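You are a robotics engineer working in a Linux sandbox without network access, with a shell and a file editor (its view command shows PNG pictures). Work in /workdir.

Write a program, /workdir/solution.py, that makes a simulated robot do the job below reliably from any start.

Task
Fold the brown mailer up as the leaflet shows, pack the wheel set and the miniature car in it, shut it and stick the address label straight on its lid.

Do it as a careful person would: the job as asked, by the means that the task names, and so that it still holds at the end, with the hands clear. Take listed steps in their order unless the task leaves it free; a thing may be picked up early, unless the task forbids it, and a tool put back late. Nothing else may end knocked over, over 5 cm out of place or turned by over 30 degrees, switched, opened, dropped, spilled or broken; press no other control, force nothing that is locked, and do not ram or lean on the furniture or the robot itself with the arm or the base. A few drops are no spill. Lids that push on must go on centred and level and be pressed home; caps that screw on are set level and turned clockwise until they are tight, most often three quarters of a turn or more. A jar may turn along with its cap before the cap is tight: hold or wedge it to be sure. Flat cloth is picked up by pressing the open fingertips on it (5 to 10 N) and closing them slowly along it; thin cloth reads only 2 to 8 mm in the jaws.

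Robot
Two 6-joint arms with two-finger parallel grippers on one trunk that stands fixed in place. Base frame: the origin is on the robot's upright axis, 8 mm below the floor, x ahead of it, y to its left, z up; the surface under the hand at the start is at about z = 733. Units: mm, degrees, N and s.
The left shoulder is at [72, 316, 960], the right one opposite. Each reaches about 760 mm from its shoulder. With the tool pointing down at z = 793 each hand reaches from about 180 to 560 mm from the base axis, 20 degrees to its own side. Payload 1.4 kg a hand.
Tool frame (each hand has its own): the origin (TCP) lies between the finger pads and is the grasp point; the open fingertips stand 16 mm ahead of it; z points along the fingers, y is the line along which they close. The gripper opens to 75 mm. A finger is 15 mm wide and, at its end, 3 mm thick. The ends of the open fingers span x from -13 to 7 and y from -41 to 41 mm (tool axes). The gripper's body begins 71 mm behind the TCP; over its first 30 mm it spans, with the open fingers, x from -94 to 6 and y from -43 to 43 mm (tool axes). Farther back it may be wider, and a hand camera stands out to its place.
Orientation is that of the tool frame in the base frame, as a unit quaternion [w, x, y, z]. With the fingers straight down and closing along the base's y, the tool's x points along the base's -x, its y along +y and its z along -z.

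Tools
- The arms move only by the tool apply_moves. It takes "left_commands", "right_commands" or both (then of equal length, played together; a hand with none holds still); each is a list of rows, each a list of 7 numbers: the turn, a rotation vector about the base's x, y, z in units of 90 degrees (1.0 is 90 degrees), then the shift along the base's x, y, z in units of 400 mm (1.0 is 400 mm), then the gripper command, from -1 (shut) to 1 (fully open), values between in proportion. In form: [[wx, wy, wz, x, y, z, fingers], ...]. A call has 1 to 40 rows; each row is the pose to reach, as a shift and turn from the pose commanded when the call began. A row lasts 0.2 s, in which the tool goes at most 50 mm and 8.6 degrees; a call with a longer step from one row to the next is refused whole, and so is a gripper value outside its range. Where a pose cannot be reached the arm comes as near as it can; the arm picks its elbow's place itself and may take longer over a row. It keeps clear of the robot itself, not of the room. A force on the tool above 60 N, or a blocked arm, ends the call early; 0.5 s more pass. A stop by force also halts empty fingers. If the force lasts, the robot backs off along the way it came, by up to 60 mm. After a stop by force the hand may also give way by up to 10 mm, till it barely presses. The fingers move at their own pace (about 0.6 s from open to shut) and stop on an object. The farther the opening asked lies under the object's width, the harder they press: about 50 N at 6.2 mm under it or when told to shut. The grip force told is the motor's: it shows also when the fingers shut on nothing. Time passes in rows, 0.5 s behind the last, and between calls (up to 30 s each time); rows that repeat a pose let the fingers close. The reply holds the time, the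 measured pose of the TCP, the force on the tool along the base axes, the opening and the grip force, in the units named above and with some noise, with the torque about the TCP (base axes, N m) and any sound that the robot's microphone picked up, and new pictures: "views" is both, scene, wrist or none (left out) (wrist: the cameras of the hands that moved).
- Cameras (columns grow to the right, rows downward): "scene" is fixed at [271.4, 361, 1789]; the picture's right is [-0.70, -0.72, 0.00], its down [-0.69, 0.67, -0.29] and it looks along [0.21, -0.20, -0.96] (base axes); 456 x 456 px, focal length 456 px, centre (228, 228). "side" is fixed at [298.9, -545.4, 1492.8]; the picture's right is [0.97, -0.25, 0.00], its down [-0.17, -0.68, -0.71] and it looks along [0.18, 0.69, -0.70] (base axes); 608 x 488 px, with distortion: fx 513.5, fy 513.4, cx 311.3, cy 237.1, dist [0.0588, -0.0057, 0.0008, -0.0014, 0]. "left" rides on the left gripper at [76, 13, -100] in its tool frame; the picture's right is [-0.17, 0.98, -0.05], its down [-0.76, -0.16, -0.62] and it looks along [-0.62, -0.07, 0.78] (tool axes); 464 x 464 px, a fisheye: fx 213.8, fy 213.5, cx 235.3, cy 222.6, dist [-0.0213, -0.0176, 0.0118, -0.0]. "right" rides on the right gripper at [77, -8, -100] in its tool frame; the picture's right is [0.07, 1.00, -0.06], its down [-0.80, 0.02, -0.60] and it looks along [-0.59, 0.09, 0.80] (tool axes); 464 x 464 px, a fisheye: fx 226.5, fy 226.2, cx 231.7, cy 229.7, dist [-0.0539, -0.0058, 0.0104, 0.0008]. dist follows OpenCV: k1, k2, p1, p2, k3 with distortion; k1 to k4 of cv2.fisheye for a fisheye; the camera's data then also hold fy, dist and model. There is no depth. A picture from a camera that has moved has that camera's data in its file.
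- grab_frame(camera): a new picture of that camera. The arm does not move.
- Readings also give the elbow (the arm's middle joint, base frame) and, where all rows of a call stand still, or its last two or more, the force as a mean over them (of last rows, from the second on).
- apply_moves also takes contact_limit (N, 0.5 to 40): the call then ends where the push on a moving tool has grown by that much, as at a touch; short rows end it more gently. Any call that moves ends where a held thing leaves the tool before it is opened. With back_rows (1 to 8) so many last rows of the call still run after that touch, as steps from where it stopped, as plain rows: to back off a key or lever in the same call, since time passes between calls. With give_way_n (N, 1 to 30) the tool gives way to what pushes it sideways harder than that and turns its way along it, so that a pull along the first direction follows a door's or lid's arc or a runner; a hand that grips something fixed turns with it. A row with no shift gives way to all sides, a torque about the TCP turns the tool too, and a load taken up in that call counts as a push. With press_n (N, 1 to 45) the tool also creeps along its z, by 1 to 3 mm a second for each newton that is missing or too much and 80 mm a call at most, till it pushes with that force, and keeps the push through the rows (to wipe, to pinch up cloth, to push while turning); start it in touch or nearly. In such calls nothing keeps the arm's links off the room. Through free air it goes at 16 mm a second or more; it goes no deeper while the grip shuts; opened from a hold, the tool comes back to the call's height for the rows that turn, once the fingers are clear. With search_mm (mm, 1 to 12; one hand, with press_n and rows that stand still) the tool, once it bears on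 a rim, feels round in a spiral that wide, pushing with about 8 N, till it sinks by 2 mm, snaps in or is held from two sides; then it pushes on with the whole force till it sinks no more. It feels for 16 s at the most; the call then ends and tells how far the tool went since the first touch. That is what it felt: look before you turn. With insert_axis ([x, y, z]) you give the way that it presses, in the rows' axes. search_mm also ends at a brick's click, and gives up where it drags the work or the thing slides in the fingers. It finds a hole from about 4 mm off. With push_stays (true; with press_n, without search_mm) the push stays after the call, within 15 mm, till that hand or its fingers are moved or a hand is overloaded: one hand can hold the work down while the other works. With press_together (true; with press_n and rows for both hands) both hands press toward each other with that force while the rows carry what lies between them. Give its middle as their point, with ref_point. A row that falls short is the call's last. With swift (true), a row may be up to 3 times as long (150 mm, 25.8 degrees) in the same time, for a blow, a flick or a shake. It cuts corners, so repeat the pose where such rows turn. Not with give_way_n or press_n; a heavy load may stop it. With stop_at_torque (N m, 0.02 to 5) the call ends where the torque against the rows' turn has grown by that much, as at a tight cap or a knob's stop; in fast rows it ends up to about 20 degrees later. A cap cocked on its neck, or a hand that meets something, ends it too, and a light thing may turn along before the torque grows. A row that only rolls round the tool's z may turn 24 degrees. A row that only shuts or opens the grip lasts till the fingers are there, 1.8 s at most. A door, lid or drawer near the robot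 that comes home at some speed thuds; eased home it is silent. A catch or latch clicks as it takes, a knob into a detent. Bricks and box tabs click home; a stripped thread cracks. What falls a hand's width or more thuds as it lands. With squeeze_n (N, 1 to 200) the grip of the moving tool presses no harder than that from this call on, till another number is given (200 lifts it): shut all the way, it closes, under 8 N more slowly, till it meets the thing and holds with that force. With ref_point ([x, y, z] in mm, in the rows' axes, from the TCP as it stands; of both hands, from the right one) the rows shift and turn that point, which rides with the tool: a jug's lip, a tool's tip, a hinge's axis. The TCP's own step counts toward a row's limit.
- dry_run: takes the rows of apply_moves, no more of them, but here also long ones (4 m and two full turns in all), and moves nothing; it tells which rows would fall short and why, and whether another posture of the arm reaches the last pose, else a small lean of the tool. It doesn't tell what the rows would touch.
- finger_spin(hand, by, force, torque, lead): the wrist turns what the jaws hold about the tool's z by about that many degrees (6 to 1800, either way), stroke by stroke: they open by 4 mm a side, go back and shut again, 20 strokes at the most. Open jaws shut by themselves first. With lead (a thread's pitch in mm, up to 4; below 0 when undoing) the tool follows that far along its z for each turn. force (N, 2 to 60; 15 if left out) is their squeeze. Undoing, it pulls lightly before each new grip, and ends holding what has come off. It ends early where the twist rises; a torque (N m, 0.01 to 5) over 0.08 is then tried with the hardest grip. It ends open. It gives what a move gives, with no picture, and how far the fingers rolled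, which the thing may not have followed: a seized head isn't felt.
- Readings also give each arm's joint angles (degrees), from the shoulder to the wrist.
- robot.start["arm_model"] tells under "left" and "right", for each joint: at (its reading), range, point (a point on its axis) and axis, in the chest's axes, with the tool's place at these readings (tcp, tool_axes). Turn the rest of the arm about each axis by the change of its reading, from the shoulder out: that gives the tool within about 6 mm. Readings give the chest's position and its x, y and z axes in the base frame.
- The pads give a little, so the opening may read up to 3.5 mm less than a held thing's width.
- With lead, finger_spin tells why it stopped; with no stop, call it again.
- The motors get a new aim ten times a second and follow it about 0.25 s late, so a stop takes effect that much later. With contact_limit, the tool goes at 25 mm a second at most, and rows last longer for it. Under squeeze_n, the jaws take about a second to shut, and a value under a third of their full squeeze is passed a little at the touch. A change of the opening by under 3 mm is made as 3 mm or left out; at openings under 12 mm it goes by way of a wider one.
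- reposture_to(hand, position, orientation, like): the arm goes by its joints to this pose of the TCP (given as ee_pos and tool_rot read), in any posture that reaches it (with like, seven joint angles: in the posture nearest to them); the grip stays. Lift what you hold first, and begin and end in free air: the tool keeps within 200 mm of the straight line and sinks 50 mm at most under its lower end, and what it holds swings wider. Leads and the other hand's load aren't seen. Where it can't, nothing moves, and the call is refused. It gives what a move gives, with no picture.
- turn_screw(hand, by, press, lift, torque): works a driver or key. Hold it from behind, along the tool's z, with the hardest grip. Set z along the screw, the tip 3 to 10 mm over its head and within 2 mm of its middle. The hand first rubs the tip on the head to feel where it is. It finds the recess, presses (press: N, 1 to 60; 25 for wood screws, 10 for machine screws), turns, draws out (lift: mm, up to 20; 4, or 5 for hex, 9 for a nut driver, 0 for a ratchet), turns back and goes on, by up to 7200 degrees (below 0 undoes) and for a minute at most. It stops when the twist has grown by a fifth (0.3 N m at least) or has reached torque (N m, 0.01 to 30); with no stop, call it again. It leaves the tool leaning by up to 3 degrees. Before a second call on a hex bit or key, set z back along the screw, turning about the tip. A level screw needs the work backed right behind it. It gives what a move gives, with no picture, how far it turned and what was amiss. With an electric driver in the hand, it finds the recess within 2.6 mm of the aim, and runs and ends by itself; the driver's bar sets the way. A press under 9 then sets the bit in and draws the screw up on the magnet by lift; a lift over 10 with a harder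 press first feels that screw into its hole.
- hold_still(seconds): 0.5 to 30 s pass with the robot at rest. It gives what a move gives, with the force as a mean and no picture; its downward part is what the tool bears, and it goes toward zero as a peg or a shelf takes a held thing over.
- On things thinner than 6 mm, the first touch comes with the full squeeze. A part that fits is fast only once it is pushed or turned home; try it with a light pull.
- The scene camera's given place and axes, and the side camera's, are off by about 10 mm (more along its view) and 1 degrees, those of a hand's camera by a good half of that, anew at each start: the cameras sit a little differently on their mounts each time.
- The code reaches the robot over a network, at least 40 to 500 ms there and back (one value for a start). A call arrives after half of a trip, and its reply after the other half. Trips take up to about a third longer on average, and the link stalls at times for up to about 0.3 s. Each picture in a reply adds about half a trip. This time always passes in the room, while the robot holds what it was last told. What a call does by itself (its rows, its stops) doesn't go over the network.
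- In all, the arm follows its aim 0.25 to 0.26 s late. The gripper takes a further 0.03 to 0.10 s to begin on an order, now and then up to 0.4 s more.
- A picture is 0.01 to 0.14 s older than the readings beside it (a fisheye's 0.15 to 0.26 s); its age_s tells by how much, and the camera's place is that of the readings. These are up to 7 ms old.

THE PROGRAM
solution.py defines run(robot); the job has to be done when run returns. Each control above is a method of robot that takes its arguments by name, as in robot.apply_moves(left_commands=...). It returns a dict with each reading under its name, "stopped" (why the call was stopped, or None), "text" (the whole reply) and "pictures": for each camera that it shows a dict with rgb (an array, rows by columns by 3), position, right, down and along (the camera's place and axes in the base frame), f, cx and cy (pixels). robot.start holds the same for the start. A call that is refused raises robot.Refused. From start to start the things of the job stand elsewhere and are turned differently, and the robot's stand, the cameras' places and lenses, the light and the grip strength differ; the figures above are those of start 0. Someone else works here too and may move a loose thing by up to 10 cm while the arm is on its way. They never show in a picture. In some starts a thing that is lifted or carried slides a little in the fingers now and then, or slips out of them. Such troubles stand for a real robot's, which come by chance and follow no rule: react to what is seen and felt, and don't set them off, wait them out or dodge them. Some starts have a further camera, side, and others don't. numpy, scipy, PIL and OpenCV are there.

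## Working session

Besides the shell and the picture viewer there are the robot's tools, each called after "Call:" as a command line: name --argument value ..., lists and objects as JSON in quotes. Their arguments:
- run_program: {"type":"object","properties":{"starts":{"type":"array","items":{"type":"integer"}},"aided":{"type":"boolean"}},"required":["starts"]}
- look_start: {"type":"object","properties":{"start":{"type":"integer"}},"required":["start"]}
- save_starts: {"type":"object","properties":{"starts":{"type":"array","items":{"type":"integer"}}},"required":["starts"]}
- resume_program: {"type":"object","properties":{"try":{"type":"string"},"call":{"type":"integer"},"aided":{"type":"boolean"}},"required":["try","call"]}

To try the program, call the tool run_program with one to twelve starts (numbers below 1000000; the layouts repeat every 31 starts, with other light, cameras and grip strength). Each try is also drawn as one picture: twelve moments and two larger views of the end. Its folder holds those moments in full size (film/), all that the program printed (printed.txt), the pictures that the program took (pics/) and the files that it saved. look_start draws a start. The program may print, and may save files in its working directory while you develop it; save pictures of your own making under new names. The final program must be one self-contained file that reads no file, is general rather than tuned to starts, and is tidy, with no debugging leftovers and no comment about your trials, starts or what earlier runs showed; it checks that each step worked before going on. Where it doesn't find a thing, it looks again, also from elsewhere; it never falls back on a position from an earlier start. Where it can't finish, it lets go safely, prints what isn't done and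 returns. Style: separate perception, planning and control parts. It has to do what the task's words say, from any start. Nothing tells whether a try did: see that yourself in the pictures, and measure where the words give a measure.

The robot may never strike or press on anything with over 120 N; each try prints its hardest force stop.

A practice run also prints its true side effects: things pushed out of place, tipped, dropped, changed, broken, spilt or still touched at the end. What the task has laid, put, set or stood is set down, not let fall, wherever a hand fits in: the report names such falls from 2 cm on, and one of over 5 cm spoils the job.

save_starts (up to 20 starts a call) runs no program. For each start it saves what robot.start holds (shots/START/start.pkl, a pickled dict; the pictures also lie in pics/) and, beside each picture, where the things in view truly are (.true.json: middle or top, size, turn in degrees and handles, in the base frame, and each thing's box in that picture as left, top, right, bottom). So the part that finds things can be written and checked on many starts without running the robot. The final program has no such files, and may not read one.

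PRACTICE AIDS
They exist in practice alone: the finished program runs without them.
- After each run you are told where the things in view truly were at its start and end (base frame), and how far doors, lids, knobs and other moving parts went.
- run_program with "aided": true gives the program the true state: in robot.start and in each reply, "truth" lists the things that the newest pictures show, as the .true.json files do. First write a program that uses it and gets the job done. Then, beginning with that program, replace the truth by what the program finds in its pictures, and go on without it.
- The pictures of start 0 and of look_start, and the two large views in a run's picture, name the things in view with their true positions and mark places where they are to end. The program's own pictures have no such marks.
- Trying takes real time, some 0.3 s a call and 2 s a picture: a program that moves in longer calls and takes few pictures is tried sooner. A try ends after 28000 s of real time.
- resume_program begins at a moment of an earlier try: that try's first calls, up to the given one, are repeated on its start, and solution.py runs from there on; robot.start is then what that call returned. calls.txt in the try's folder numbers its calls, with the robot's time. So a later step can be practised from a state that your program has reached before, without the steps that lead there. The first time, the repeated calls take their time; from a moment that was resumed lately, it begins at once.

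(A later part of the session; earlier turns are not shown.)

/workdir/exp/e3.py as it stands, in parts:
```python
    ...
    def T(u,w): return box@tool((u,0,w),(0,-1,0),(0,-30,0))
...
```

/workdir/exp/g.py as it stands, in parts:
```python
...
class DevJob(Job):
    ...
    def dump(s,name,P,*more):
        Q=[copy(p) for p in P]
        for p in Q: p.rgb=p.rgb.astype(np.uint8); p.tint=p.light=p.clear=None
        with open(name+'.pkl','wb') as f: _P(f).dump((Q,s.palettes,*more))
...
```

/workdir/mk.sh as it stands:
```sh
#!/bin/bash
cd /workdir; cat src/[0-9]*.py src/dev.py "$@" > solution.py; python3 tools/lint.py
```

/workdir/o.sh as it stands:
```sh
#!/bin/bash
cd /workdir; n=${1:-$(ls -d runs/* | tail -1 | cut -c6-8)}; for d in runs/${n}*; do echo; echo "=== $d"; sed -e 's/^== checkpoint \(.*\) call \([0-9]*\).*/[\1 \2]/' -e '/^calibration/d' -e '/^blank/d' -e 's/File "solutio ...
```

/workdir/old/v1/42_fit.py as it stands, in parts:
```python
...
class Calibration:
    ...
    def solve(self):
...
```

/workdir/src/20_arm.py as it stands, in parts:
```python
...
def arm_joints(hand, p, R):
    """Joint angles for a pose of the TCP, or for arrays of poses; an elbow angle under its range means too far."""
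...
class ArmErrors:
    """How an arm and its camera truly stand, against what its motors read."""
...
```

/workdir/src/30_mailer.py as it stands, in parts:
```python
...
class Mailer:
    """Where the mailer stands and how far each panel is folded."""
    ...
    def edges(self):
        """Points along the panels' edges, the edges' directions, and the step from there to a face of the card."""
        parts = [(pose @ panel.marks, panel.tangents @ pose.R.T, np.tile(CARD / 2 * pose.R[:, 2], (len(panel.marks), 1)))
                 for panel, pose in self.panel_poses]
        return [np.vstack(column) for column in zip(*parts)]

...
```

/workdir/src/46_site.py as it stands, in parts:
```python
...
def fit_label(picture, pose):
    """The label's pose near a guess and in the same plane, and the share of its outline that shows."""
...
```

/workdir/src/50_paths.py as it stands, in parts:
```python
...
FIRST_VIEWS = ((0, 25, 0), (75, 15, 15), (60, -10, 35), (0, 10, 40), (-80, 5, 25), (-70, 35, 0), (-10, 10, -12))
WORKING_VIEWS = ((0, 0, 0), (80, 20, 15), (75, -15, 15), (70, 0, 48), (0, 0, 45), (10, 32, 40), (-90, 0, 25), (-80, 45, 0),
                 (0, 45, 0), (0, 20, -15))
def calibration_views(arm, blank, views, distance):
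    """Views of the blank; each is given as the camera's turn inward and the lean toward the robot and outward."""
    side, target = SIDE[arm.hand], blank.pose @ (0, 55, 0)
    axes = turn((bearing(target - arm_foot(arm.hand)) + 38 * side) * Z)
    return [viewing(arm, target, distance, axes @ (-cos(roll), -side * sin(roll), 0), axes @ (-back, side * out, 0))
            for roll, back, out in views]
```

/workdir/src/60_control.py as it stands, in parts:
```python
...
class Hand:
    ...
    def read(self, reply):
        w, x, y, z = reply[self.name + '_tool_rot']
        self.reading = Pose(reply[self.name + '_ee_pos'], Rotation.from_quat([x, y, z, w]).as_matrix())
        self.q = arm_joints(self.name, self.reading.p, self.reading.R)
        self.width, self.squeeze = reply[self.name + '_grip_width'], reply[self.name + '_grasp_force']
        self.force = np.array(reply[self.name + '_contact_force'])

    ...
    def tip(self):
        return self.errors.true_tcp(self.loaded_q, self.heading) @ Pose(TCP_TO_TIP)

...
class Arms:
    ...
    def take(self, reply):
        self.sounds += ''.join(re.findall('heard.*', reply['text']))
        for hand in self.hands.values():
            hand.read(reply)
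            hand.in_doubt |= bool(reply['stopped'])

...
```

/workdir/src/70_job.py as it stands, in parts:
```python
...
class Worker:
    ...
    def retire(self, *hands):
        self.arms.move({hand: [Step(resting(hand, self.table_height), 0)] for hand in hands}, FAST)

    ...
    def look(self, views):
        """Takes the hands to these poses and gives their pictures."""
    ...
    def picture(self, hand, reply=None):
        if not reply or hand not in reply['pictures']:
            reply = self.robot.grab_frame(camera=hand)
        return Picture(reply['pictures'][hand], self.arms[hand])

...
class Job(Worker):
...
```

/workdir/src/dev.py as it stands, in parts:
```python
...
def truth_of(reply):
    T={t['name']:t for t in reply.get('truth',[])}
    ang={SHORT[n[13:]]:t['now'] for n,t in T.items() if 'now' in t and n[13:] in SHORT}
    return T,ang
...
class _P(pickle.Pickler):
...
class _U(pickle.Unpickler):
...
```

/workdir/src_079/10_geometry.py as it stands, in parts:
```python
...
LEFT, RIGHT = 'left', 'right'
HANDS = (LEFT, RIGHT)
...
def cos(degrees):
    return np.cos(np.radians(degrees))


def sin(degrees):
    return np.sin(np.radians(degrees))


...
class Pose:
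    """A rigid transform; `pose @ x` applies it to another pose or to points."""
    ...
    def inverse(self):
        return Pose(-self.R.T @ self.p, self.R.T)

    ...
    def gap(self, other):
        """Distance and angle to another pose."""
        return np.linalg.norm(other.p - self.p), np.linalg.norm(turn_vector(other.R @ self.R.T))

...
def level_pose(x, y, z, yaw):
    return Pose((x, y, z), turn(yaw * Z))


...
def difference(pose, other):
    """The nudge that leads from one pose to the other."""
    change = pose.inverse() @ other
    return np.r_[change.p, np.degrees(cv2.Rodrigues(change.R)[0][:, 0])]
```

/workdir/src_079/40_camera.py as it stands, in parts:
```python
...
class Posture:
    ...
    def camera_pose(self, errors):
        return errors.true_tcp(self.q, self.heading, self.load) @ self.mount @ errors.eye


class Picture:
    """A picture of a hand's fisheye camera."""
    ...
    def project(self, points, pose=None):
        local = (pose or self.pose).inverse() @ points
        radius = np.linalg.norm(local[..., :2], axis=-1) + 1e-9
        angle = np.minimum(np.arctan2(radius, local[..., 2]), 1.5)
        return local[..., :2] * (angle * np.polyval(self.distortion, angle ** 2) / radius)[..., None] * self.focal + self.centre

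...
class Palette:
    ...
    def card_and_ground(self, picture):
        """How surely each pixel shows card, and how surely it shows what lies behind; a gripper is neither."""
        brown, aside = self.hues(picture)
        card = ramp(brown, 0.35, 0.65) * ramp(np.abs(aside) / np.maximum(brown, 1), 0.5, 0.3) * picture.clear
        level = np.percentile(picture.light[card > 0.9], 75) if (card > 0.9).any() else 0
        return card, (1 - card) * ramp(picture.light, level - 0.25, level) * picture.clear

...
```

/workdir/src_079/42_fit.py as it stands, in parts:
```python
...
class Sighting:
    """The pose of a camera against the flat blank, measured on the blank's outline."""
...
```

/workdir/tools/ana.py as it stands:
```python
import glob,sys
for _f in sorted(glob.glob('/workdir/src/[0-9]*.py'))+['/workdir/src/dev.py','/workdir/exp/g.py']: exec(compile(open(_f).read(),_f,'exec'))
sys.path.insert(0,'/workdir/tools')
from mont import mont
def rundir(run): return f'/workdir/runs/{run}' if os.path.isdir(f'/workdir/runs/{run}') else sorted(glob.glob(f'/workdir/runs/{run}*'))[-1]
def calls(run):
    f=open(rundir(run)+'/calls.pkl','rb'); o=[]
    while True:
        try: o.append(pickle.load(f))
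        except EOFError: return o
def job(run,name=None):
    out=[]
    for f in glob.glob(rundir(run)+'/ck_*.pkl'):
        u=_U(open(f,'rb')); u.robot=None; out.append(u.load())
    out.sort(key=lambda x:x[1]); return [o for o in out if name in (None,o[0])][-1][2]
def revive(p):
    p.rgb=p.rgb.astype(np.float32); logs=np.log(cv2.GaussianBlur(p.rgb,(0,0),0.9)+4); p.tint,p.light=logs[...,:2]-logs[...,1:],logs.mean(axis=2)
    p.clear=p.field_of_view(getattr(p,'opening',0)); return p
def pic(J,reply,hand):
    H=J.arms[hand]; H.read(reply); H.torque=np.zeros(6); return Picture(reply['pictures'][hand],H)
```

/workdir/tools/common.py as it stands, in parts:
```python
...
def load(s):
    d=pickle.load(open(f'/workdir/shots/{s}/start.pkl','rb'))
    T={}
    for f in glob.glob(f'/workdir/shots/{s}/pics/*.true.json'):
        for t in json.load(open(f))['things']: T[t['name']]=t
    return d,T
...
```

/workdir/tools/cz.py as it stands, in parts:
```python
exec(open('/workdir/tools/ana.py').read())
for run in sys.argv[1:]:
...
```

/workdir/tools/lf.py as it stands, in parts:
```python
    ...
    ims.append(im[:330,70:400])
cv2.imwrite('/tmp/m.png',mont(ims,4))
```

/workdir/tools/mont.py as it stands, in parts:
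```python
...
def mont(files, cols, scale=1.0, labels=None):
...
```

```bash
cd /workdir && cat > /tmp/v.py <<'EOF'
exec(open('/workdir/tools/ana.py').read())
run='092_start90'; J=job(run); c=J.calibration; C=calls(run)
ns=[n for n in range(1,112) if list(C[n][2].get('pictures',{}))==['right']]
ims=[]
for i,s in c.sightings:
    if s.hand!=RIGHT: continue
    d=difference(c.places[i]@s.camera,s.posture.camera_pose(c.errors[RIGHT])); chi=np.sum((s.weight@d)**2)
    n=min(ns,key=lambda n:np.abs(pic(J,C[n][2],RIGHT).posture.q-s.posture.q).sum()); print(n,'%.0f'%chi,d,s.posture.q.round(),C[n][2]['pictures']['right'].get('age_s'))
    if chi>100:
        p=pic(J,C[n][2],RIGHT); p.pose=c.places[i]@s.camera; card,ground=J.palettes[RIGHT].card_and_ground(p)
        im=np.ascontiguousarray(p.rgb[...,::-1].astype(np.uint8))
        for q in p.project(Mailer(c.places[i]).edges()[0]): im[int(np.clip(round(q[1]),0,463)),int(np.clip(round(q[0]),0,463))]=(0,0,255)
        ims.append(np.vstack([im[:330],(np.dstack([ground,card*0,card])*255).astype(np.uint8)[:330]]))
cv2.imwrite('/tmp/m.png',mont(ims,3))
EOF
python3 /tmp/v.py | sed 's/  */ /g; s/\[ /[/g'
```

```text
4 17 [0.4 0.5 -0.6 0.3 -0.2 -0.3] [52. 46. 44. 72. 108. 47.] 0.21
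5 14 [2.4 -2.1 -2.4 -0.2 -0.5 -0.2] [34. 30. 73. 57. 85. 108.] 0.218
6 55 [3.4 1. 2.4 0. 0.2 -0.3] [8. 53. 51. 72. 48. 59.] 0.232
7 2 [0.8 0.1 -0.7 0. -0.1 0. ] [14. 33. 84. 42. 54. 19.] 0.21
8 121 [-7.1 1.6 3.1 0. 0.4 -0.3] [28. 48. 42. 75. 69. -52.] 0.208
9 5 [0.9 0.7 -0.1 0.2 -0.1 -0.2] [62. 36. 72. 53. 119. -15.] 0.235
10 21 [-0.4 0.2 -0.3 0.4 -0. -0.2] [54. 43. 45. 75. 110. 34.] 0.213
91 168 [-2.6 4.5 3.4 -0.5 0.4 0.1] [47. 51. 36. 76. 88. 32.] 0.23
92 2 [0. 1.6 0.4 0.3 -0. 0.2] [44. 9. 117. 19. 87. 112.] 0.238
93 14 [0.5 2.2 2.6 0.2 0.2 0. ] [27. 47. 52. 70. 64. 82.] 0.21
94 31 [-4.9 0.3 2.4 0.1 0.3 0.2] [13. 45. 86. 40. 40. 75.] 0.215
95 5 [-3. 0.3 1.5 0.2 0.2 0.4] [18. 47. 73. 47. 44. 11.] 0.234
96 8 [-0.4 1.1 1.8 0.2 0.1 0.1] [29. 9. 144. -24. 63. 40.] 0.225
97 16 [0.3 -2.1 1.7 -0.3 0.2 0.1] [37. 43. 58. 61. 66. -61.] 0.221
98 7 [-1. -1. -2. -0.2 0.2 0.3] [77. 38. 81. 42. 125. -18.] 0.234
99 14 [1.2 -1.1 -2.4 -0. -0.3 -0.1] [69. 45. 61. 60. 121. 56.] 0.212
100 156 [0.6 2.2 -2.3 -0.7 0.1 0.7] [66. 55. 35. 77. 116. 52.] 0.215
```

View /tmp/m.png

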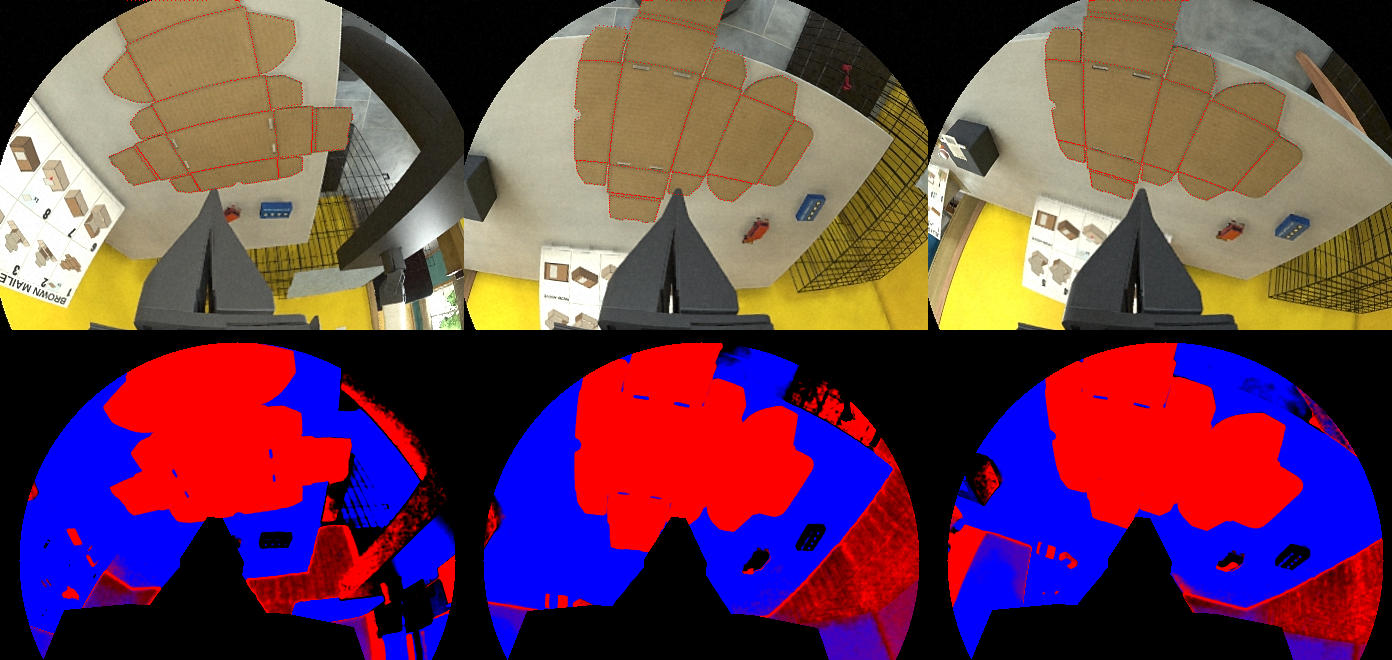

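```bash
cd /workdir && sed -n 1,36p src/20_arm.py; cat > /tmp/v.py <<'EOF'
exec(open('/workdir/tools/ana.py').read())
runs=[d[5:] for d in sorted(glob.glob('runs/09[02]*')+glob.glob('runs/089*'))]
base=dict(U=UPPER_ARM,F=FOREARM,W=WRIST)
def fit(c,h,mode):
    S=[(i,s) for i,s in c.sightings if s.hand==h]; n={'none':0,'len':3,'gain':6,'ecc':12,'lag':1,'sag':0}[mode]; sp={'none':1,'len':3,'gain':.02,'ecc':1,'lag':.02,'sag':1}[mode]
    spread=ArmErrors.SPREAD.copy()
    if mode=='sag': spread[6:18]*=5
    def mis(v):
        global UPPER_ARM,FOREARM,WRIST
        e=ArmErrors(h,v[:29]); x=v[29:]; out=[]
        UPPER_ARM,FOREARM,WRIST=np.array(list(base.values()))+(x if mode=='len' else 0)
        for i,s in S:
            p=copy(s.posture)
            if mode=='gain': p.q=p.q+x*(p.q-[40,40,70,50,80,30])
            if mode=='ecc': p.q=p.q+x[:6]*sin(p.q)+x[6:]*cos(p.q)
            out.append(s.weight@difference(c.places[i]@s.camera,p.camera_pose(e)))
        UPPER_ARM,FOREARM,WRIST=base.values()
        m=np.array(out); m/=(1+np.sum(m**2,axis=1,keepdims=True)/25)**.25
        return np.r_[m.ravel(),(v[:29]-ArmErrors.TYPICAL)/spread,x/sp]
    r=least_squares(mis,np.r_[c.errors[h].values,np.zeros(n)],x_scale='jac',ftol=1e-3,max_nfev=12); return r.cost,r.x[29:]
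for run in runs:
    try: c=job(run).calibration
    except Exception: continue
    for h in HANDS:
        c0=fit(c,h,'none')[0]
        if c0>42: print(run,h[0],'%.0f'%c0,*['%s %.0f %s'%(m,r[0],(r[1]*(100 if m=='gain' else 1)).round(1) if m in('len','gain') else '') for m in ('len','gain','ecc','sag') for r in [fit(c,h,m)]],flush=True)
EOF
python3 /tmp/v.py | sed 's/  */ /g; s/\[ /[/g'
```

```text
# =====================================================================================================
# Models: the arms
# =====================================================================================================

SHOULDER_OFFSET, UPPER_ARM, FOREARM, FOREARM_OFFSET, WRIST = 20.0, 264.1, 245.0, 59.9, 73.8
WRIST_TO_TCP = vec(44.0, 0, 166.5)
TCP_TO_TIP = vec(0, 0, 16.0)
JOINT_RANGE = np.array([[-148, 173], [-88, 118], [2, 175], [-88, 88], [2, 178], [-118, 118]], float)
STRETCHED_ELBOW, JOINT_RESERVE = 28.0, 4.0
JOINT_STIFFNESS = np.radians([78, 75, 78, 11, 10.5, 10])
LASTING_STRENGTH, BRIEF_STRENGTH = vec(15, 15, 15, 5.6, 5.4, 5), vec(18, 18, 18, 5.6, 5.4, 5)
LASTING_LEAD = 175.0
JOINT_GIVE = vec(0.07, 0.06, 0.06, 0.33, 0.33, 0.33)
JOINT_FRICTION = vec(0.12, 0.22, 0.25, 0.21, 0.2, 0.15)
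BODY = ((vec(0, 0, 838), vec(152, 447, 29)), (vec(0, 0, 1006), vec(105, 270, 50)))
OPEN = 75.0
CAMERA_HULL = np.array([(92, y, z) for y in (-28, 28) for z in (-108, -150)], float)


def arm_foot(hand):
    return vec(60, 300 * SIDE[hand], 960)


def arm_chain(hand, q):
    """Pose of the TCP, and a point and the axis of each joint, at the joint angles q."""
    s = SIDE[hand]
    r1 = turn(-s * q[0] * Z)
    r2, r3, r4 = (r1 @ turn(pitch * Y) for pitch in np.cumsum(q[1:4]))
    r5 = r4 @ turn(-s * (q[4] - 90) * X)
    r6 = r5 @ turn(-s * q[5] * Z)
    points = np.cumsum([arm_foot(hand), r1[:, 0] * SHOULDER_OFFSET, r2[:, 2] * UPPER_ARM,
                        r3 @ (-FOREARM_OFFSET, 0, FOREARM), r4[:, 2] * WRIST, np.zeros(3)], axis=0)
    axes = np.array([-s * Z, r1[:, 1], r1[:, 1], r1[:, 1], -s * r4[:, 0], -s * r5[:, 2]])
    return Pose(points[4] + r6 @ WRIST_TO_TCP, r6), points, axes

089_start63 r 80 len 78 [2. -0.7 0.6] gain 77 [0.4 -0.1 0. 0.2 -0.4 -0.1] ecc 69 sag 72 
089_start72 r 50 len 49 [-0.1 0.3 -2.1] gain 48 [0.1 -0.3 -0.1 0.1 -0.3 0.1] ecc 47 sag 49 
089_start73 r 55 len 55 [-0.2 0.4 0. ] gain 50 [-0.2 -1.1 -0.4 -0.3 -0.7 -0. ] ecc 47 sag 52 
089_start74 r 56 len 56 [0.1 0.2 -0.2] gain 54 [0.1 -0.1 -0.4 -0.3 -0.8 -0. ] ecc 52 sag 54 
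090_start63 r 95 len 92 [1.8 -1.7 0.8] gain 89 [0.5 -0.1 -0.1 0.3 -0.4 -0.1] ecc 86 sag 88 
090_start73 r 58 len 57 [-0.4 0.6 -0.2] gain 53 [-0.2 -1.2 -0.5 -0.3 -0.7 -0. ] ecc 50 sag 54 
090_start81 r 46 len 44 [-0.4 -0.2 -2.7] gain 43 [-0.2 -0.7 -0.1 0. -0.6 -0. ] ecc 41 sag 43 
092_start84 r 68 len 65 [-4.7 -1. 2. ] gain 62 [-0.3 1.6 1.3 2.4 -0.5 0.3] ecc 59 sag 51 
092_start85 r 51 len 51 [0.1 0.5 -0.9] gain 50 [-0.2 -0.1 -0.1 0.1 -0.4 -0.1] ecc 48 sag 49 
092_start90 r 172 len 171 [-1.6 -1.2 -2.1] gain 169 [0.2 0.2 -0.1 0.3 -0.1 -0.2] ecc 125 sag 164 
```

```bash
cd /workdir && cat > exp/w.py <<'EOF'
LAST='prise_edges'
def prise_edges(s):
    s.retire(LEFT); h=RIGHT; c=s.calibration; keep=[]
    for view in calibration_views(s.arms[h].errors, s.mailer, WORKING_VIEWS+WORKING_VIEWS[:1]+FIRST_VIEWS, 210):
        p,=s.look({h:view}); a=Sighting(p,s.palettes[h],s.mailer); r0=s.arms[h].reading
        s.arms.take(s.robot.hold_still(seconds=1.5)); q=s.picture(h); b=Sighting(q,s.palettes[h],s.mailer); keep.append((a,b))
        chi=[np.sum((x.weight@difference(c.places[-1]@x.camera,x.posture.camera_pose(c.errors[h])))**2) for x in (a,b)]
        print('%.0f %.0f'%tuple(chi),difference(a.camera,b.camera),'%.1f'%r0.gap(s.arms[h].reading)[0],(s.arms[h].q-arm_joints(h,s.arms[h].command.p,s.arms[h].command.R)),s.arms[h].heading.round().astype(int))
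    with open('keep.pkl','wb') as f: _P(f).dump(keep)
    Job.prise_edges(s)
DevJob.prise_edges=prise_edges
EOF
./mk.sh exp/g.py exp/w.py
```

```text
(no output)
```

Call:
resume_program --try "092_start90" --call 111 --aided true

```text
start 90: the program ran to its end; ended at 577 s after 83 calls; force stops 0; side effects: none; picture: runs/095_start90/film.png
truly, at the start (base frame, mm): brown mailer middle [483.0, 93.0, 720.0], turned -168.0 degrees; wheel set middle [367.0, 301.0, 727.0], turned 179.0 degrees; brown mailer inside top [484.0, 89.0, 721.0], turned -168.0 degrees; miniature car middle [494.0, 321.0, 729.0], turned 42.0 degrees; address label middle [555.0, -312.0, 793.0], turned -89.0 degrees; brown mailer right inner wall middle [298.0, 54.0, 720.0], turned to -0.0 degrees (shut 90.0, open 0.0); brown mailer right back ear middle [394.0, -11.0, 720.0], turned to 0.0 degrees (shut 90.0, open 0.0); brown mailer right wall top middle [332.0, 61.0, 720.0], turned to -0.0 degrees (shut 90.0, open 0.0); brown mailer right outer wall middle [366.0, 68.0, 720.0], turned to -0.0 degrees (shut 90.0, open 0.0); brown mailer right lid wing middle [420.0, -93.0, 720.0], turned to 0.0 degrees (shut 90.0, open 0.0); brown mailer right front ear middle [359.0, 152.0, 720.0], turned to -0.0 degrees (shut 90.0, open 0.0); brown mailer back wall middle [501.0, 10.0, 720.0], turned to -0.0 degrees (shut 90.0, open 0.0); brown mailer lid middle [518.0, -72.0, 720.0], turned to -0.0 degrees (shut 90.0, open 0.0); brown mailer front wall middle [465.0, 176.0, 720.0], turned to 0.0 degrees (shut 90.0, open 0.0); brown mailer tuck flap middle [535.0, -150.0, 720.0], turned to -0.0 degrees (shut 90.0, open 0.0); brown mailer left lid wing middle [616.0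, -51.0, 720.0], turned to 0.0 degrees (shut 90.0, open 0.0)
truly, at the end (base frame, mm): brown mailer middle [429.0, 56.0, 720.0], turned 6.0 degrees; wheel set middle [486.0, 449.0, 727.0], turned -162.0 degrees; brown mailer inside top [428.0, 60.0, 721.0], turned 6.0 degrees; miniature car middle [604.0, 360.0, 729.0], turned 6.0 degrees; address label middle [555.0, -312.0, 793.0], turned -89.0 degrees; brown mailer front wall middle [437.0, -27.0, 728.0], turned to 14.7 degrees (shut 90.0, open 0.0); brown mailer left front ear middle [329.0, -38.0, 727.0], turned to 0.2 degrees (shut 90.0, open 0.0); brown mailer right front ear middle [545.0, -15.0, 727.0], turned to 0.1 degrees (shut 90.0, open 0.0); label feeder middle [598.0, -311.0, 756.0], turned -89.0 degrees; brown mailer left outer wall middle [309.0, 43.0, 720.0], turned to 0.1 degrees (shut 90.0, open 0.0); brown mailer right outer wall middle [548.0, 68.0, 720.0], turned to -0.0 degrees (shut 90.0, open 0.0); brown mailer left wall top middle [275.0, 40.0, 720.0], turned to 0.2 degrees (shut 90.0, open 0.0); brown mailer right wall top middle [583.0, 72.0, 720.0], turned to 0.1 degrees (shut 90.0, open 0.0); brown mailer left inner wall middle [241.0, 36.0, 720.0], turned to 0.0 degrees (shut 90.0, open 0.0); brown mailer right inner wall middle [617.0, 75.0, 720.0], turned to 0.0 degrees (shut 90.0, open 0.0); brown mailer back wall middle [420.0, 141.0, 720.0], turned to 0.0 degrees (shut 90.0, open 0.0)
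truly, parts that move: brown mailer right inner wall turns from 90 (shut) to 0 (open) degrees: -0 at the start, -0 to -0 on the way, 0 at the end; brown mailer right back ear turns from 90 (shut) to 0 (open) degrees: 0 at the start, 0 to 0.1 on the way, 0 at the end; brown mailer right wall top turns from 90 (shut) to 0 (open) degrees: -0 at the start, -0 to 0.1 on the way, 0.1 at the end; brown mailer right outer wall turns from 90 (shut) to 0 (open) degrees: -0 at the start, -0 to 0.9 on the way, -0 at the end; brown mailer right lid wing turns from 90 (shut) to 0 (open) degrees: 0 at the start, 0 to 0.1 on the way, 0.1 at the end; brown mailer right front ear turns from 90 (shut) to 0 (open) degrees: -0 at the start, -0.1 to 0.8 on the way, 0.1 at the end; brown mailer back wall turns from 90 (shut) to 0 (open) degrees: -0 at the start, -0 to -0 on the way, 0 at the end; brown mailer lid turns from 90 (shut) to 0 (open) degrees: -0 at the start, -0 to 0.1 on the way, 0 at the end
```

```bash
cd /workdir && ./o.sh
```

```text
=== runs/095_start90
resumed slide_blank 092_start90 0.30
20 14 [0. 0.3 -0.3 -0.1 0. 0. ] 0.1 [0.2 -0.2 0.7 -0.6 0.1 0.2] [1 1 -1 1 1 0]
3 2 [0.2 -0.3 -0.2 -0. -0. -0. ] 0.0 [-0.1 0.4 -0.4 0.3 -0.2 0. ] [1 -1 1 -1 1 1]
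4 4 [-0.2 0. 0. -0. 0. 0. ] 0.0 [0.3 -0.7 0.5 -0.4 0.4 0.5] [-1 1 -1 1 -1 -1]
27 26 [-0.1 -0. 0.1 0. 0. 0. ] 0.0 [0.4 -0.6 -1.1 0.8 0.5 0.2] [-1 1 1 -1 -1 -1]
8 8 [0.2 0. -0. 0. -0. 0. ] 0.0 [-0.2 0.9 -0.1 0.3 -0.1 0.3] [1 -1 -1 1 1 -1]
11 11 [0. -0.1 -0. -0. -0. -0. ] 0.2 [-0.4 1. -0.3 -0. -0.3 -0.3] [1 -1 1 -1 1 1]
16 21 [-0.1 0.2 0. 0. 0. 0. ] 0.5 [-0. 0.5 -1.5 1. 0.1 0.4] [1 1 -1 1 1 -1]
11 11 [0.2 -0.2 -0. -0. -0. -0. ] 0.0 [0.3 -0.5 0.8 -0.2 0.1 0.1] [1 1 -1 1 1 1]
50 20 [0.9 -1.2 -0.2 0.1 -0.2 -0.2] 0.4 [0.2 0.3 -0.5 0.4 0.3 -0.1] [-1 1 -1 1 -1 1]
18 18 [0. -0.1 -0. -0. -0. -0. ] 0.0 [0.1 0.4 -0.1 -0. 0.2 0.5] [-1 -1 -1 1 -1 -1]
18 13 [-1. -0.2 0.1 -0. 0.1 0. ] 0.7 [-0.2 -0.4 0.2 -0.4 0.2 -0.1] [-1 1 -1 1 -1 -1]
41 6 [-0.6 -1.8 -0. 0.2 -0.3 -0.4] 0.2 [-0.6 -0.1 0.8 -0.2 -0.6 -0.8] [1 -1 1 -1 1 1]
3 4 [0.5 0.2 0.1 0. -0.1 -0. ] 0.1 [-0.1 0.4 0.1 -0.2 -0.3 -0.6] [-1 -1 1 -1 -1 1]
282 193 [-0.5 0.5 0.9 0.3 0.3 0.1] 0.4 [-0.3 -0.3 0.4 -0. 0.2 -0.3] [-1 1 -1 1 -1 -1]
4 4 [-0.1 -0.2 -0. -0. 0. -0. ] 0.0 [-0.1 0.3 -0.2 0.3 0.3 0.7] [1 -1 1 -1 -1 -1]
40 39 [-0.1 -0.1 0. -0. 0. 0. ] 0.0 [-0.2 0.2 0.1 0.1 -0.2 0.3] [1 1 -1 1 1 -1]
4 4 [-0.2 -0.1 -0.2 -0. 0. 0. ] 0.0 [0. -0.6 0.9 -0.6 -0.1 -0.1] [1 1 -1 1 1 1]
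16 18 [-0.2 0.2 0.2 0. -0. 0. ] 0.1 [0.2 -0.4 0.5 -0.3 0.1 -0.3] [-1 1 -1 1 -1 1]
[prise_edges 194]
```

```bash
cd /workdir && cat > /tmp/v.py <<'EOF'
exec(open('/workdir/tools/ana.py').read())
J=job('092_start90','shut'); c=J.calibration; h=RIGHT; C=calls('092_start90')
u=_U(open('runs/095_start90/keep.pkl','rb')); keep=u.load()
def fit(S,mode='none'):
    n={'none':0,'ecc':12,'ecc2':12}[mode]
    def mis(v,raw=False):
        e=ArmErrors(h,v[:29]); x=v[29:]; out=[]
        for i,s in S:
            p=copy(s.posture)
            if n: k=1 if mode=='ecc' else 2; p.q=p.q+x[:6]*sin(k*p.q)+x[6:]*cos(k*p.q)
            d=difference(c.places[i]@s.camera,p.camera_pose(e)); out.append(s.weight@d)
        m=np.array(out)
        if raw: return np.sum(m**2,axis=1)
        m/=(1+np.sum(m**2,axis=1,keepdims=True)/25)**.25
        return np.r_[m.ravel(),(v[:29]-ArmErrors.TYPICAL)/ArmErrors.SPREAD,x]
    r=least_squares(mis,np.r_[c.errors[h].values,np.zeros(n)],x_scale='jac',ftol=1e-5,max_nfev=40); return r.cost,r.x,mis(r.x,True)
def check(v):
    J.arms[h].errors=ArmErrors(h,v[:29]); p=pic(J,C[497][2],h); t=truth_of(C[497][2])[0]['address label']; fr=J.W@level_pose(*t['centre'],t['yaw'])
    l,sh=fit_label(p,fr@Pose((0,6,0))); J.arms[h].read(C[500][2]); return 'label',difference(fr,l)[:2],'tip in label',l.inverse()@J.arms[h].tip.p
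old=[(i,s) for i,s in c.sightings if s.hand==h]
for name,S in (('old',old),('a',[(1,a) for a,b in keep]),('b',[(1,b) for a,b in keep])):
    cost,x,chi=fit(S); print(name,'%.0f'%cost,chi.round().astype(int),*check(x)); print('   ',x[:6],x[6:18].round(2).tolist(),x[18:])
    for m in('ecc','ecc2'): cost,x,chi=fit(S,m); print('   ',m,'%.0f'%cost,x[29:])
for n in (497,500): J.arms[h].read(C[n][2]); print(J.arms[h].q,C[n][2]['right_joint angles'])
print([b.posture.q.round().astype(int).tolist() for a,b in keep][13])
EOF
python3 /tmp/v.py | sed 's/  */ /g; s/\[ /[/g'
```

```text
old 172 [16 14 57 2 123 5 21 170 2 14 30 5 8 15 6 14 156] label [0.7 12.4] tip in label [-0.1 -23. -0.6]
 [-0.7 0.7 -0.6 5.8 1.1 -0.7] [0.0, 0.04, -0.03, 0.23, 0.11, 0.0, 0.13, -0.01, 0.05, -0.05, 0.01, 0.02] [8.7 -2.4 -1.9 -0.2 -0.8 -1. 1.1 6.6 0.1 -0.2 -0.2]
 ecc 125 [0.1 -0.3 -2.3 0.9 -0.2 -0. 0.1 -0.3 -0.5 0.1 0.5 0. ]
 ecc2 117 [0.2 -0.6 -0.6 0.2 0.4 0. -0. -0.4 0.5 -0.7 0.1 -0.1]
a 134 [37 5 8 27 3 5 4 5 21 7 36 26 4 342 1 17 3 7] label [1.1 11.6] tip in label [-0.8 -24.6 -0.1]
 [-0.9 0.7 -0.4 5.3 1.2 -0.9] [0.0, 0.02, -0.01, 0.4, 0.14, -0.0, 0.15, -0.03, 0.07, -0.05, 0.04, 0.04] [8.3 -0.8 -0.6 -0.2 -0.6 -0.9 1.5 6.5 0.2 -0.3 -0.2]
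 ecc 111 [0.1 -0.5 -1.5 1.1 0.2 0.1 0.1 0.1 -0.7 0.2 0.3 -0. ]
 ecc2 103 [0.2 -0.2 -0.6 0.3 0.3 0.1 -0. 0.2 0.4 -0.4 -0.1 -0.2]
b 107 [26 3 11 22 2 8 4 5 8 6 26 4 4 248 1 11 3 8] label [1.9 11.6] tip in label [-0.9 -23.5 1. ]
 [-0.9 0.5 -0.6 5.5 1.1 -1. ] [-0.0, 0.04, 0.0, 0.36, 0.14, -0.0, 0.15, -0.02, 0.03, -0.01, 0.05, 0.05] [7.9 -0.8 -0.6 -0.2 -0.7 -0.7 1. 6.7 0.2 -0.3 -0.3]
 ecc 91 [-0.1 -0.4 -1. 0.6 0.2 0.1 -0.1 0.1 -0.4 -0.2 0.3 -0. ]
 ecc2 89 [0.1 -0.3 -0.2 0.1 0.2 0.1 0. 0.2 0.2 -0.4 -0.1 -0.1]
[-1.7 51.5 41.9 68.5 89.2 1.1] [-1.8, 51.3, 0.0, 42.2, 68.2, 89.1, 1.0]
[10.1 38.4 137.7 -58.7 106.5 -83.9] [10.2, 38.4, 0.0, 137.7, -58.5, 106.6, -83.9]
[20, 64, 36, 79, 52, 68]
```

```bash
cd /workdir && cat > /tmp/v.py <<'EOF'
exec(open('/workdir/tools/ana.py').read())
J=job('092_start90','shut'); c=J.calibration; h=RIGHT
u=_U(open('runs/095_start90/keep.pkl','rb')); keep=u.load()
S=[(i,s) for i,s in c.sightings if s.hand==h]+[(1,b) for a,b in keep]
def mis(v,raw=False):
    e=ArmErrors(h,v[:29]); m=np.array([s.weight@difference(c.places[i]@s.camera,s.posture.camera_pose(e)) for i,s in S])
    if raw: return m
    m/=(1+np.sum(m**2,axis=1,keepdims=True)/10)**.42
    return np.r_[m.ravel(),(v[:29]-ArmErrors.TYPICAL)/ArmErrors.SPREAD]
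r=least_squares(mis,c.errors[h].values,x_scale='jac',ftol=1e-5,max_nfev=40); e=ArmErrors(h,r.x); M=mis(r.x,True); print(r.x[:6],r.x[18:])
rows=[]
for (i,s),m in zip(S,M):
    Jq=[]
    for k in range(6):
        p=copy(s.posture); p.q=p.q+.01*np.eye(6)[k]; Jq.append((s.weight@difference(c.places[i]@s.camera,p.camera_pose(e))-m)/.01)
    Jq=np.array(Jq).T; dq=-np.linalg.solve(Jq.T@Jq+np.eye(6)/1.0**2,Jq.T@m)
    one=[(np.sum((m-Jq[:,k]*(Jq[:,k]@m)/(Jq[:,k]@Jq[:,k]))**2),k+1,-(Jq[:,k]@m)/(Jq[:,k]@Jq[:,k])) for k in range(6)]
    rows.append((s.posture.load[3],'%3.0f'%(m@m),s.posture.q.round().astype(int),'dq',dq,'load',s.posture.load[3:].round(2).tolist(),'%.0f j%d %.1f'%min(one) if m@m>25 else ''))
for x in sorted(rows,key=lambda x:x[0]): print(*x[1:])
EOF
python3 /tmp/v.py | sed 's/  */ /g; s/\[ /[/g'
```

```text
[-0.9 0.5 -0.3 5.2 1.1 -0.9] [9.1 -0.5 -0.6 -0.2 -0.8 -0.5 1.4 6.2 0.2 -0.2 -0.2]
365 [20 64 36 79 52 68] dq [0.1 -0.2 0.9 0.9 -0.1 0. ] load [0.02, 0.33, 0.0] 18 j4 1.7
130 [8 53 51 72 48 59] dq [-0.1 -0.4 0.8 0.5 0. 0. ] load [0.1, 0.36, 0.0] 5 j4 1.0
 18 [13 43 88 40 41 75] dq [0.2 -0.3 -0.4 0.6 0.2 0.3] load [0.19, 0.4, -0.0] 
 21 [13 45 86 40 40 75] dq [0.2 -0.3 -0.5 0.8 0.2 0.2] load [0.19, 0.41, -0.0] 
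 66 [27 47 52 70 64 82] dq [0.2 -0.3 0.3 0.5 0.1 0.3] load [0.25, 0.23, 0.0] 7 j4 0.6
 2 [18 46 76 47 44 11] dq [0.1 -0.1 -0.1 0.2 0.2 0.1] load [0.26, 0.38, -0.0] 
 36 [27 45 56 69 64 82] dq [0.2 -0.2 0.2 0.4 0.1 0.2] load [0.26, 0.23, 0.0] 3 j4 0.5
 1 [68 54 42 73 120 57] dq [-0.1 -0. 0. -0.1 -0.1 -0.2] load [0.26, -0.26, -0.0] 
 2 [18 47 73 47 44 11] dq [0.1 -0.3 0. 0.3 0.3 0.1] load [0.27, 0.38, 0.0] 
268 [66 55 35 77 116 52] dq [-0.1 0.3 0.5 0.3 -0.1 -0.2] load [0.29, -0.23, -0.0] 1 j3 1.1
 1 [67 53 39 75 116 52] dq [-0.1 0. -0. -0.1 -0.1 -0.2] load [0.3, -0.23, 0.0] 
 4 [69 45 61 60 121 56] dq [-0.2 -0.2 0.2 -0.3 -0.2 -0.4] load [0.35, -0.26, 0.0] 
 5 [76 42 70 52 124 -17] dq [0.2 0.4 -0.1 -0.1 0.4 0.2] load [0.35, -0.29, 0.0] 
226 [28 48 42 75 69 -52] dq [-0.1 -0.6 0.9 0.6 -0.1 0.2] load [0.38, 0.18, -0.0] 13 j4 1.0
 3 [37 42 58 62 66 -61] dq [0.1 -0. -0.3 0.3 0.2 0.1] load [0.4, 0.21, 0.0] 
 6 [54 43 45 75 110 34] dq [0. -0.2 0.3 -0.2 -0.1 0.1] load [0.4, -0.17, 0.0] 
 4 [37 43 58 61 66 -61] dq [0. -0.2 -0. 0.3 0.2 0.1] load [0.41, 0.21, 0.0] 
 4 [77 38 81 42 125 -18] dq [0.2 0.4 -0.1 -0.1 0.4 0.2] load [0.41, -0.29, -0.0] 
 5 [52 46 44 72 108 47] dq [-0. -0.2 0.4 -0.3 -0.1 0. ] load [0.41, -0.16, 0.0] 
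297 [47 51 36 76 88 32] dq [0.4 -0.2 0.7 0.7 0. 0.6] load [0.43, 0.02, 0.0] 47 j3 1.1
 49 [47 48 40 74 88 33] dq [0.3 -0.2 0.3 0.4 0. 0.3] load [0.43, 0.02, 0.0] 15 j4 0.4
 57 [46 48 40 74 88 32] dq [0.1 -0.3 0.3 0.4 -0.1 0.2] load [0.44, 0.02, -0.0] 9 j4 0.5
 9 [62 36 72 53 119 -15] dq [-0.1 -0.1 0.1 -0. -0.3 -0. ] load [0.44, -0.25, -0.0] 
 2 [62 39 57 64 107 35] dq [-0.1 0. -0.1 0. -0.1 -0.2] load [0.45, -0.15, 0.0] 
 2 [14 33 84 42 54 19] dq [-0.1 0.2 -0.1 -0.1 -0.1 -0.1] load [0.45, 0.3, -0.0] 
 6 [34 30 73 57 85 108] dq [-0.2 -0.1 0.4 -0.4 -0.1 -0.3] load [0.49, 0.05, -0.0] 
 12 [38 33 74 50 69 -49] dq [0.1 0. -0.4 0.3 0.3 0.1] load [0.51, 0.18, 0.0] 
 2 [60 33 75 50 107 47] dq [-0.2 0. 0. -0.1 -0.2 -0.2] load [0.52, -0.14, -0.0] 
 2 [72 30 89 36 119 -13] dq [0.2 0.2 -0. -0.1 0.3 0.2] load [0.55, -0.23, -0.0] 
 1 [22 27 101 26 52 20] dq [0.1 -0.1 -0.1 0. 0.2 0.1] load [0.56, 0.3, 0.0] 
 2 [41 20 98 36 83 108] dq [0.2 0.2 -0.3 0.2 0.3 0.2] load [0.61, 0.06, 0.0] 
 1 [44 9 117 19 87 112] dq [0.2 0.1 -0.1 0.1 0.2 0.2] load [0.78, 0.03, -0.0] 
 1 [45 8 118 20 87 113] dq [0.1 -0. -0.1 0.1 0.2 0.2] load [0.78, 0.02, -0.0] 
 3 [29 9 144 -24 63 40] dq [0. -0.1 0.2 -0.2 0.2 0.2] load [1.03, 0.15, -0.0] 
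 4 [28 7 146 -25 63 40] dq [0.1 -0.1 0.3 -0.3 0.2 0.2] load [1.04, 0.15, 0.0] 
```

```bash
cd /workdir && cat > /tmp/v.py <<'EOF'
exec(open('/workdir/tools/ana.py').read())
J=job('092_start90','slide_blank'); c=J.calibration; h=RIGHT; C=calls('095_start90')
keep=_U(open('runs/095_start90/keep.pkl','rb')).load()
P=[]
for n,(name,kw,r) in enumerate(C):
    if name=='grab_frame' and len(P)<len(keep):
        J.arms[h].read(C[n-1][2]); p=Picture(r['pictures'][h],J.arms[h]); p.posture=keep[len(P)][1].posture; p.pose=p.posture.camera_pose(c.errors[h]); P.append(p)
print(P[0].focal,P[0].centre,P[0].distortion.round(3).tolist())
def cost(f=1,k=0,cx=0,cy=0):
    S=[]
    for p in P:
        p=copy(p); p.focal=p.focal*f; p.distortion=p.distortion+[0,0,0,k,0]; p.centre=p.centre+(cx,cy); S.append(Sighting(p,J.palettes[h],J.mailer))
    def mis(v,raw=False):
        e=ArmErrors(h,v[:29]); m=np.array([s.weight@difference(c.places[1]@s.camera,s.posture.camera_pose(e)) for s in S])
        if raw: return (m**2).sum(1)
        m/=(1+np.sum(m**2,axis=1,keepdims=True)/25)**.25
        return np.r_[m.ravel(),(v[:29]-ArmErrors.TYPICAL)/ArmErrors.SPREAD]
    r=least_squares(mis,c.errors[h].values,x_scale='jac',ftol=1e-4,max_nfev=20); print(f,k,cx,cy,'%.0f'%r.cost,sum(s.hits for s in S),mis(r.x,True)[13].round(),S[13].hits,flush=True)
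cost(); cost(f=1.015); cost(f=.985); cost(k=.015); cost(k=-.015); cost(cy=3); cost(cy=-3)
im=np.ascontiguousarray(P[13].rgb[...,::-1].astype(np.uint8)); cv2.imwrite('/tmp/m.png',im)
EOF
python3 /tmp/v.py | sed 's/  */ /g; s/\[ /[/g'
```

```text
[223.7 223.5] [237.4 230.7] [0.001, 0.01, -0.004, -0.024, 1.0]
1 0 0 0 107 3168 247.0 197
1.015 0 0 0 112 3158 232.0 193
0.985 0 0 0 113 3110 249.0 201
1 0.015 0 0 121 3044 230.0 186
1 -0.015 0 0 122 3075 238.0 198
1 0 0 3 108 3152 236.0 197
1 0 0 -3 112 3172 255.0 200
```

```bash
cd /workdir && cat > /tmp/v.py <<'EOF'
exec(open('/workdir/tools/ana.py').read())
R=[]
for d in sorted(glob.glob('runs/09[02]*')+glob.glob('runs/08[5-9]*')):
    try: c=job(d[5:]).calibration
    except Exception: continue
    if 'resumed' in open(d+'/out.txt').read(): continue
    for i,s in c.sightings:
        e=c.errors[s.hand]; m=s.weight@difference(c.places[i]@s.camera,s.posture.camera_pose(e))
        p=copy(s.posture); p.q=p.q+.01*np.eye(6)[3]; j=(s.weight@difference(c.places[i]@s.camera,p.camera_pose(e))-m)/.01
        R.append((int(d[-2:]),s.hand==RIGHT,m@m,-(j@m)/(j@j),*s.posture.q,s.posture.load[3]))
R=np.array(R)
for lo,hi in((28,38),(38,44),(44,50),(50,58),(58,70),(70,100),(100,180)):
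    k=(R[:,6]>=lo)&(R[:,6]<hi); print(lo,hi,k.sum(),'chi med %.0f p90 %.0f'%tuple(np.percentile(R[k,2],[50,90])),'j4 %.2f +- %.2f'%(R[k,3].mean(),R[k,3].std()))
for r in R[np.argsort(-R[:,2])[:16]]: print(r[:3].astype(int),'%.1f'%r[3],r[4:10].astype(int),'%.2f'%r[10])
EOF
python3 /tmp/v.py | sed 's/  */ /g; s/\[ /[/g'
```

```text
28 38 18 chi med 6 p90 160 j4 0.22 +- 0.36
38 44 18 chi med 3 p90 61 j4 -0.02 +- 0.23
44 50 35 chi med 3 p90 19 j4 0.01 +- 0.17
50 58 71 chi med 3 p90 14 j4 0.01 +- 0.13
58 70 120 chi med 3 p90 7 j4 -0.01 +- 0.06
70 100 232 chi med 3 p90 8 j4 -0.01 +- 0.06
100 180 281 chi med 3 p90 7 j4 -0.00 +- 0.05
[84 1 371] 1.2 [12 59 36 82 49 60] 0.04
[90 1 168] 0.9 [47 50 35 75 87 32] 0.43
[90 1 156] 0.7 [66 55 34 76 115 51] 0.29
[90 1 120] 0.7 [27 47 41 74 69 -51] 0.38
[63 1 108] -0.5 [32 50 43 82 63 78] 0.08
[67 1 94] 0.6 [45 50 35 76 89 34] 0.41
[72 1 71] 0.6 [26 51 44 75 65 84] 0.19
[90 1 55] 0.6 [7 52 50 71 47 58] 0.10
[63 1 54] -0.5 [24 58 48 70 45 12] 0.06
[74 1 47] 0.4 [46 50 33 81 89 32] 0.34
[76 0 42] -0.1 [-16 24 105 56 43 -9] -0.15
[68 0 41] -0.1 [-11 28 102 53 41 -5] -0.10
[63 1 40] -0.5 [25 56 52 68 44 11] 0.05
[73 1 40] -0.2 [24 52 43 82 65 79] 0.06
[67 1 40] -0.3 [12 44 85 42 42 77] 0.17
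[73 1 36] -0.3 [24 53 40 83 65 79] 0.06
```

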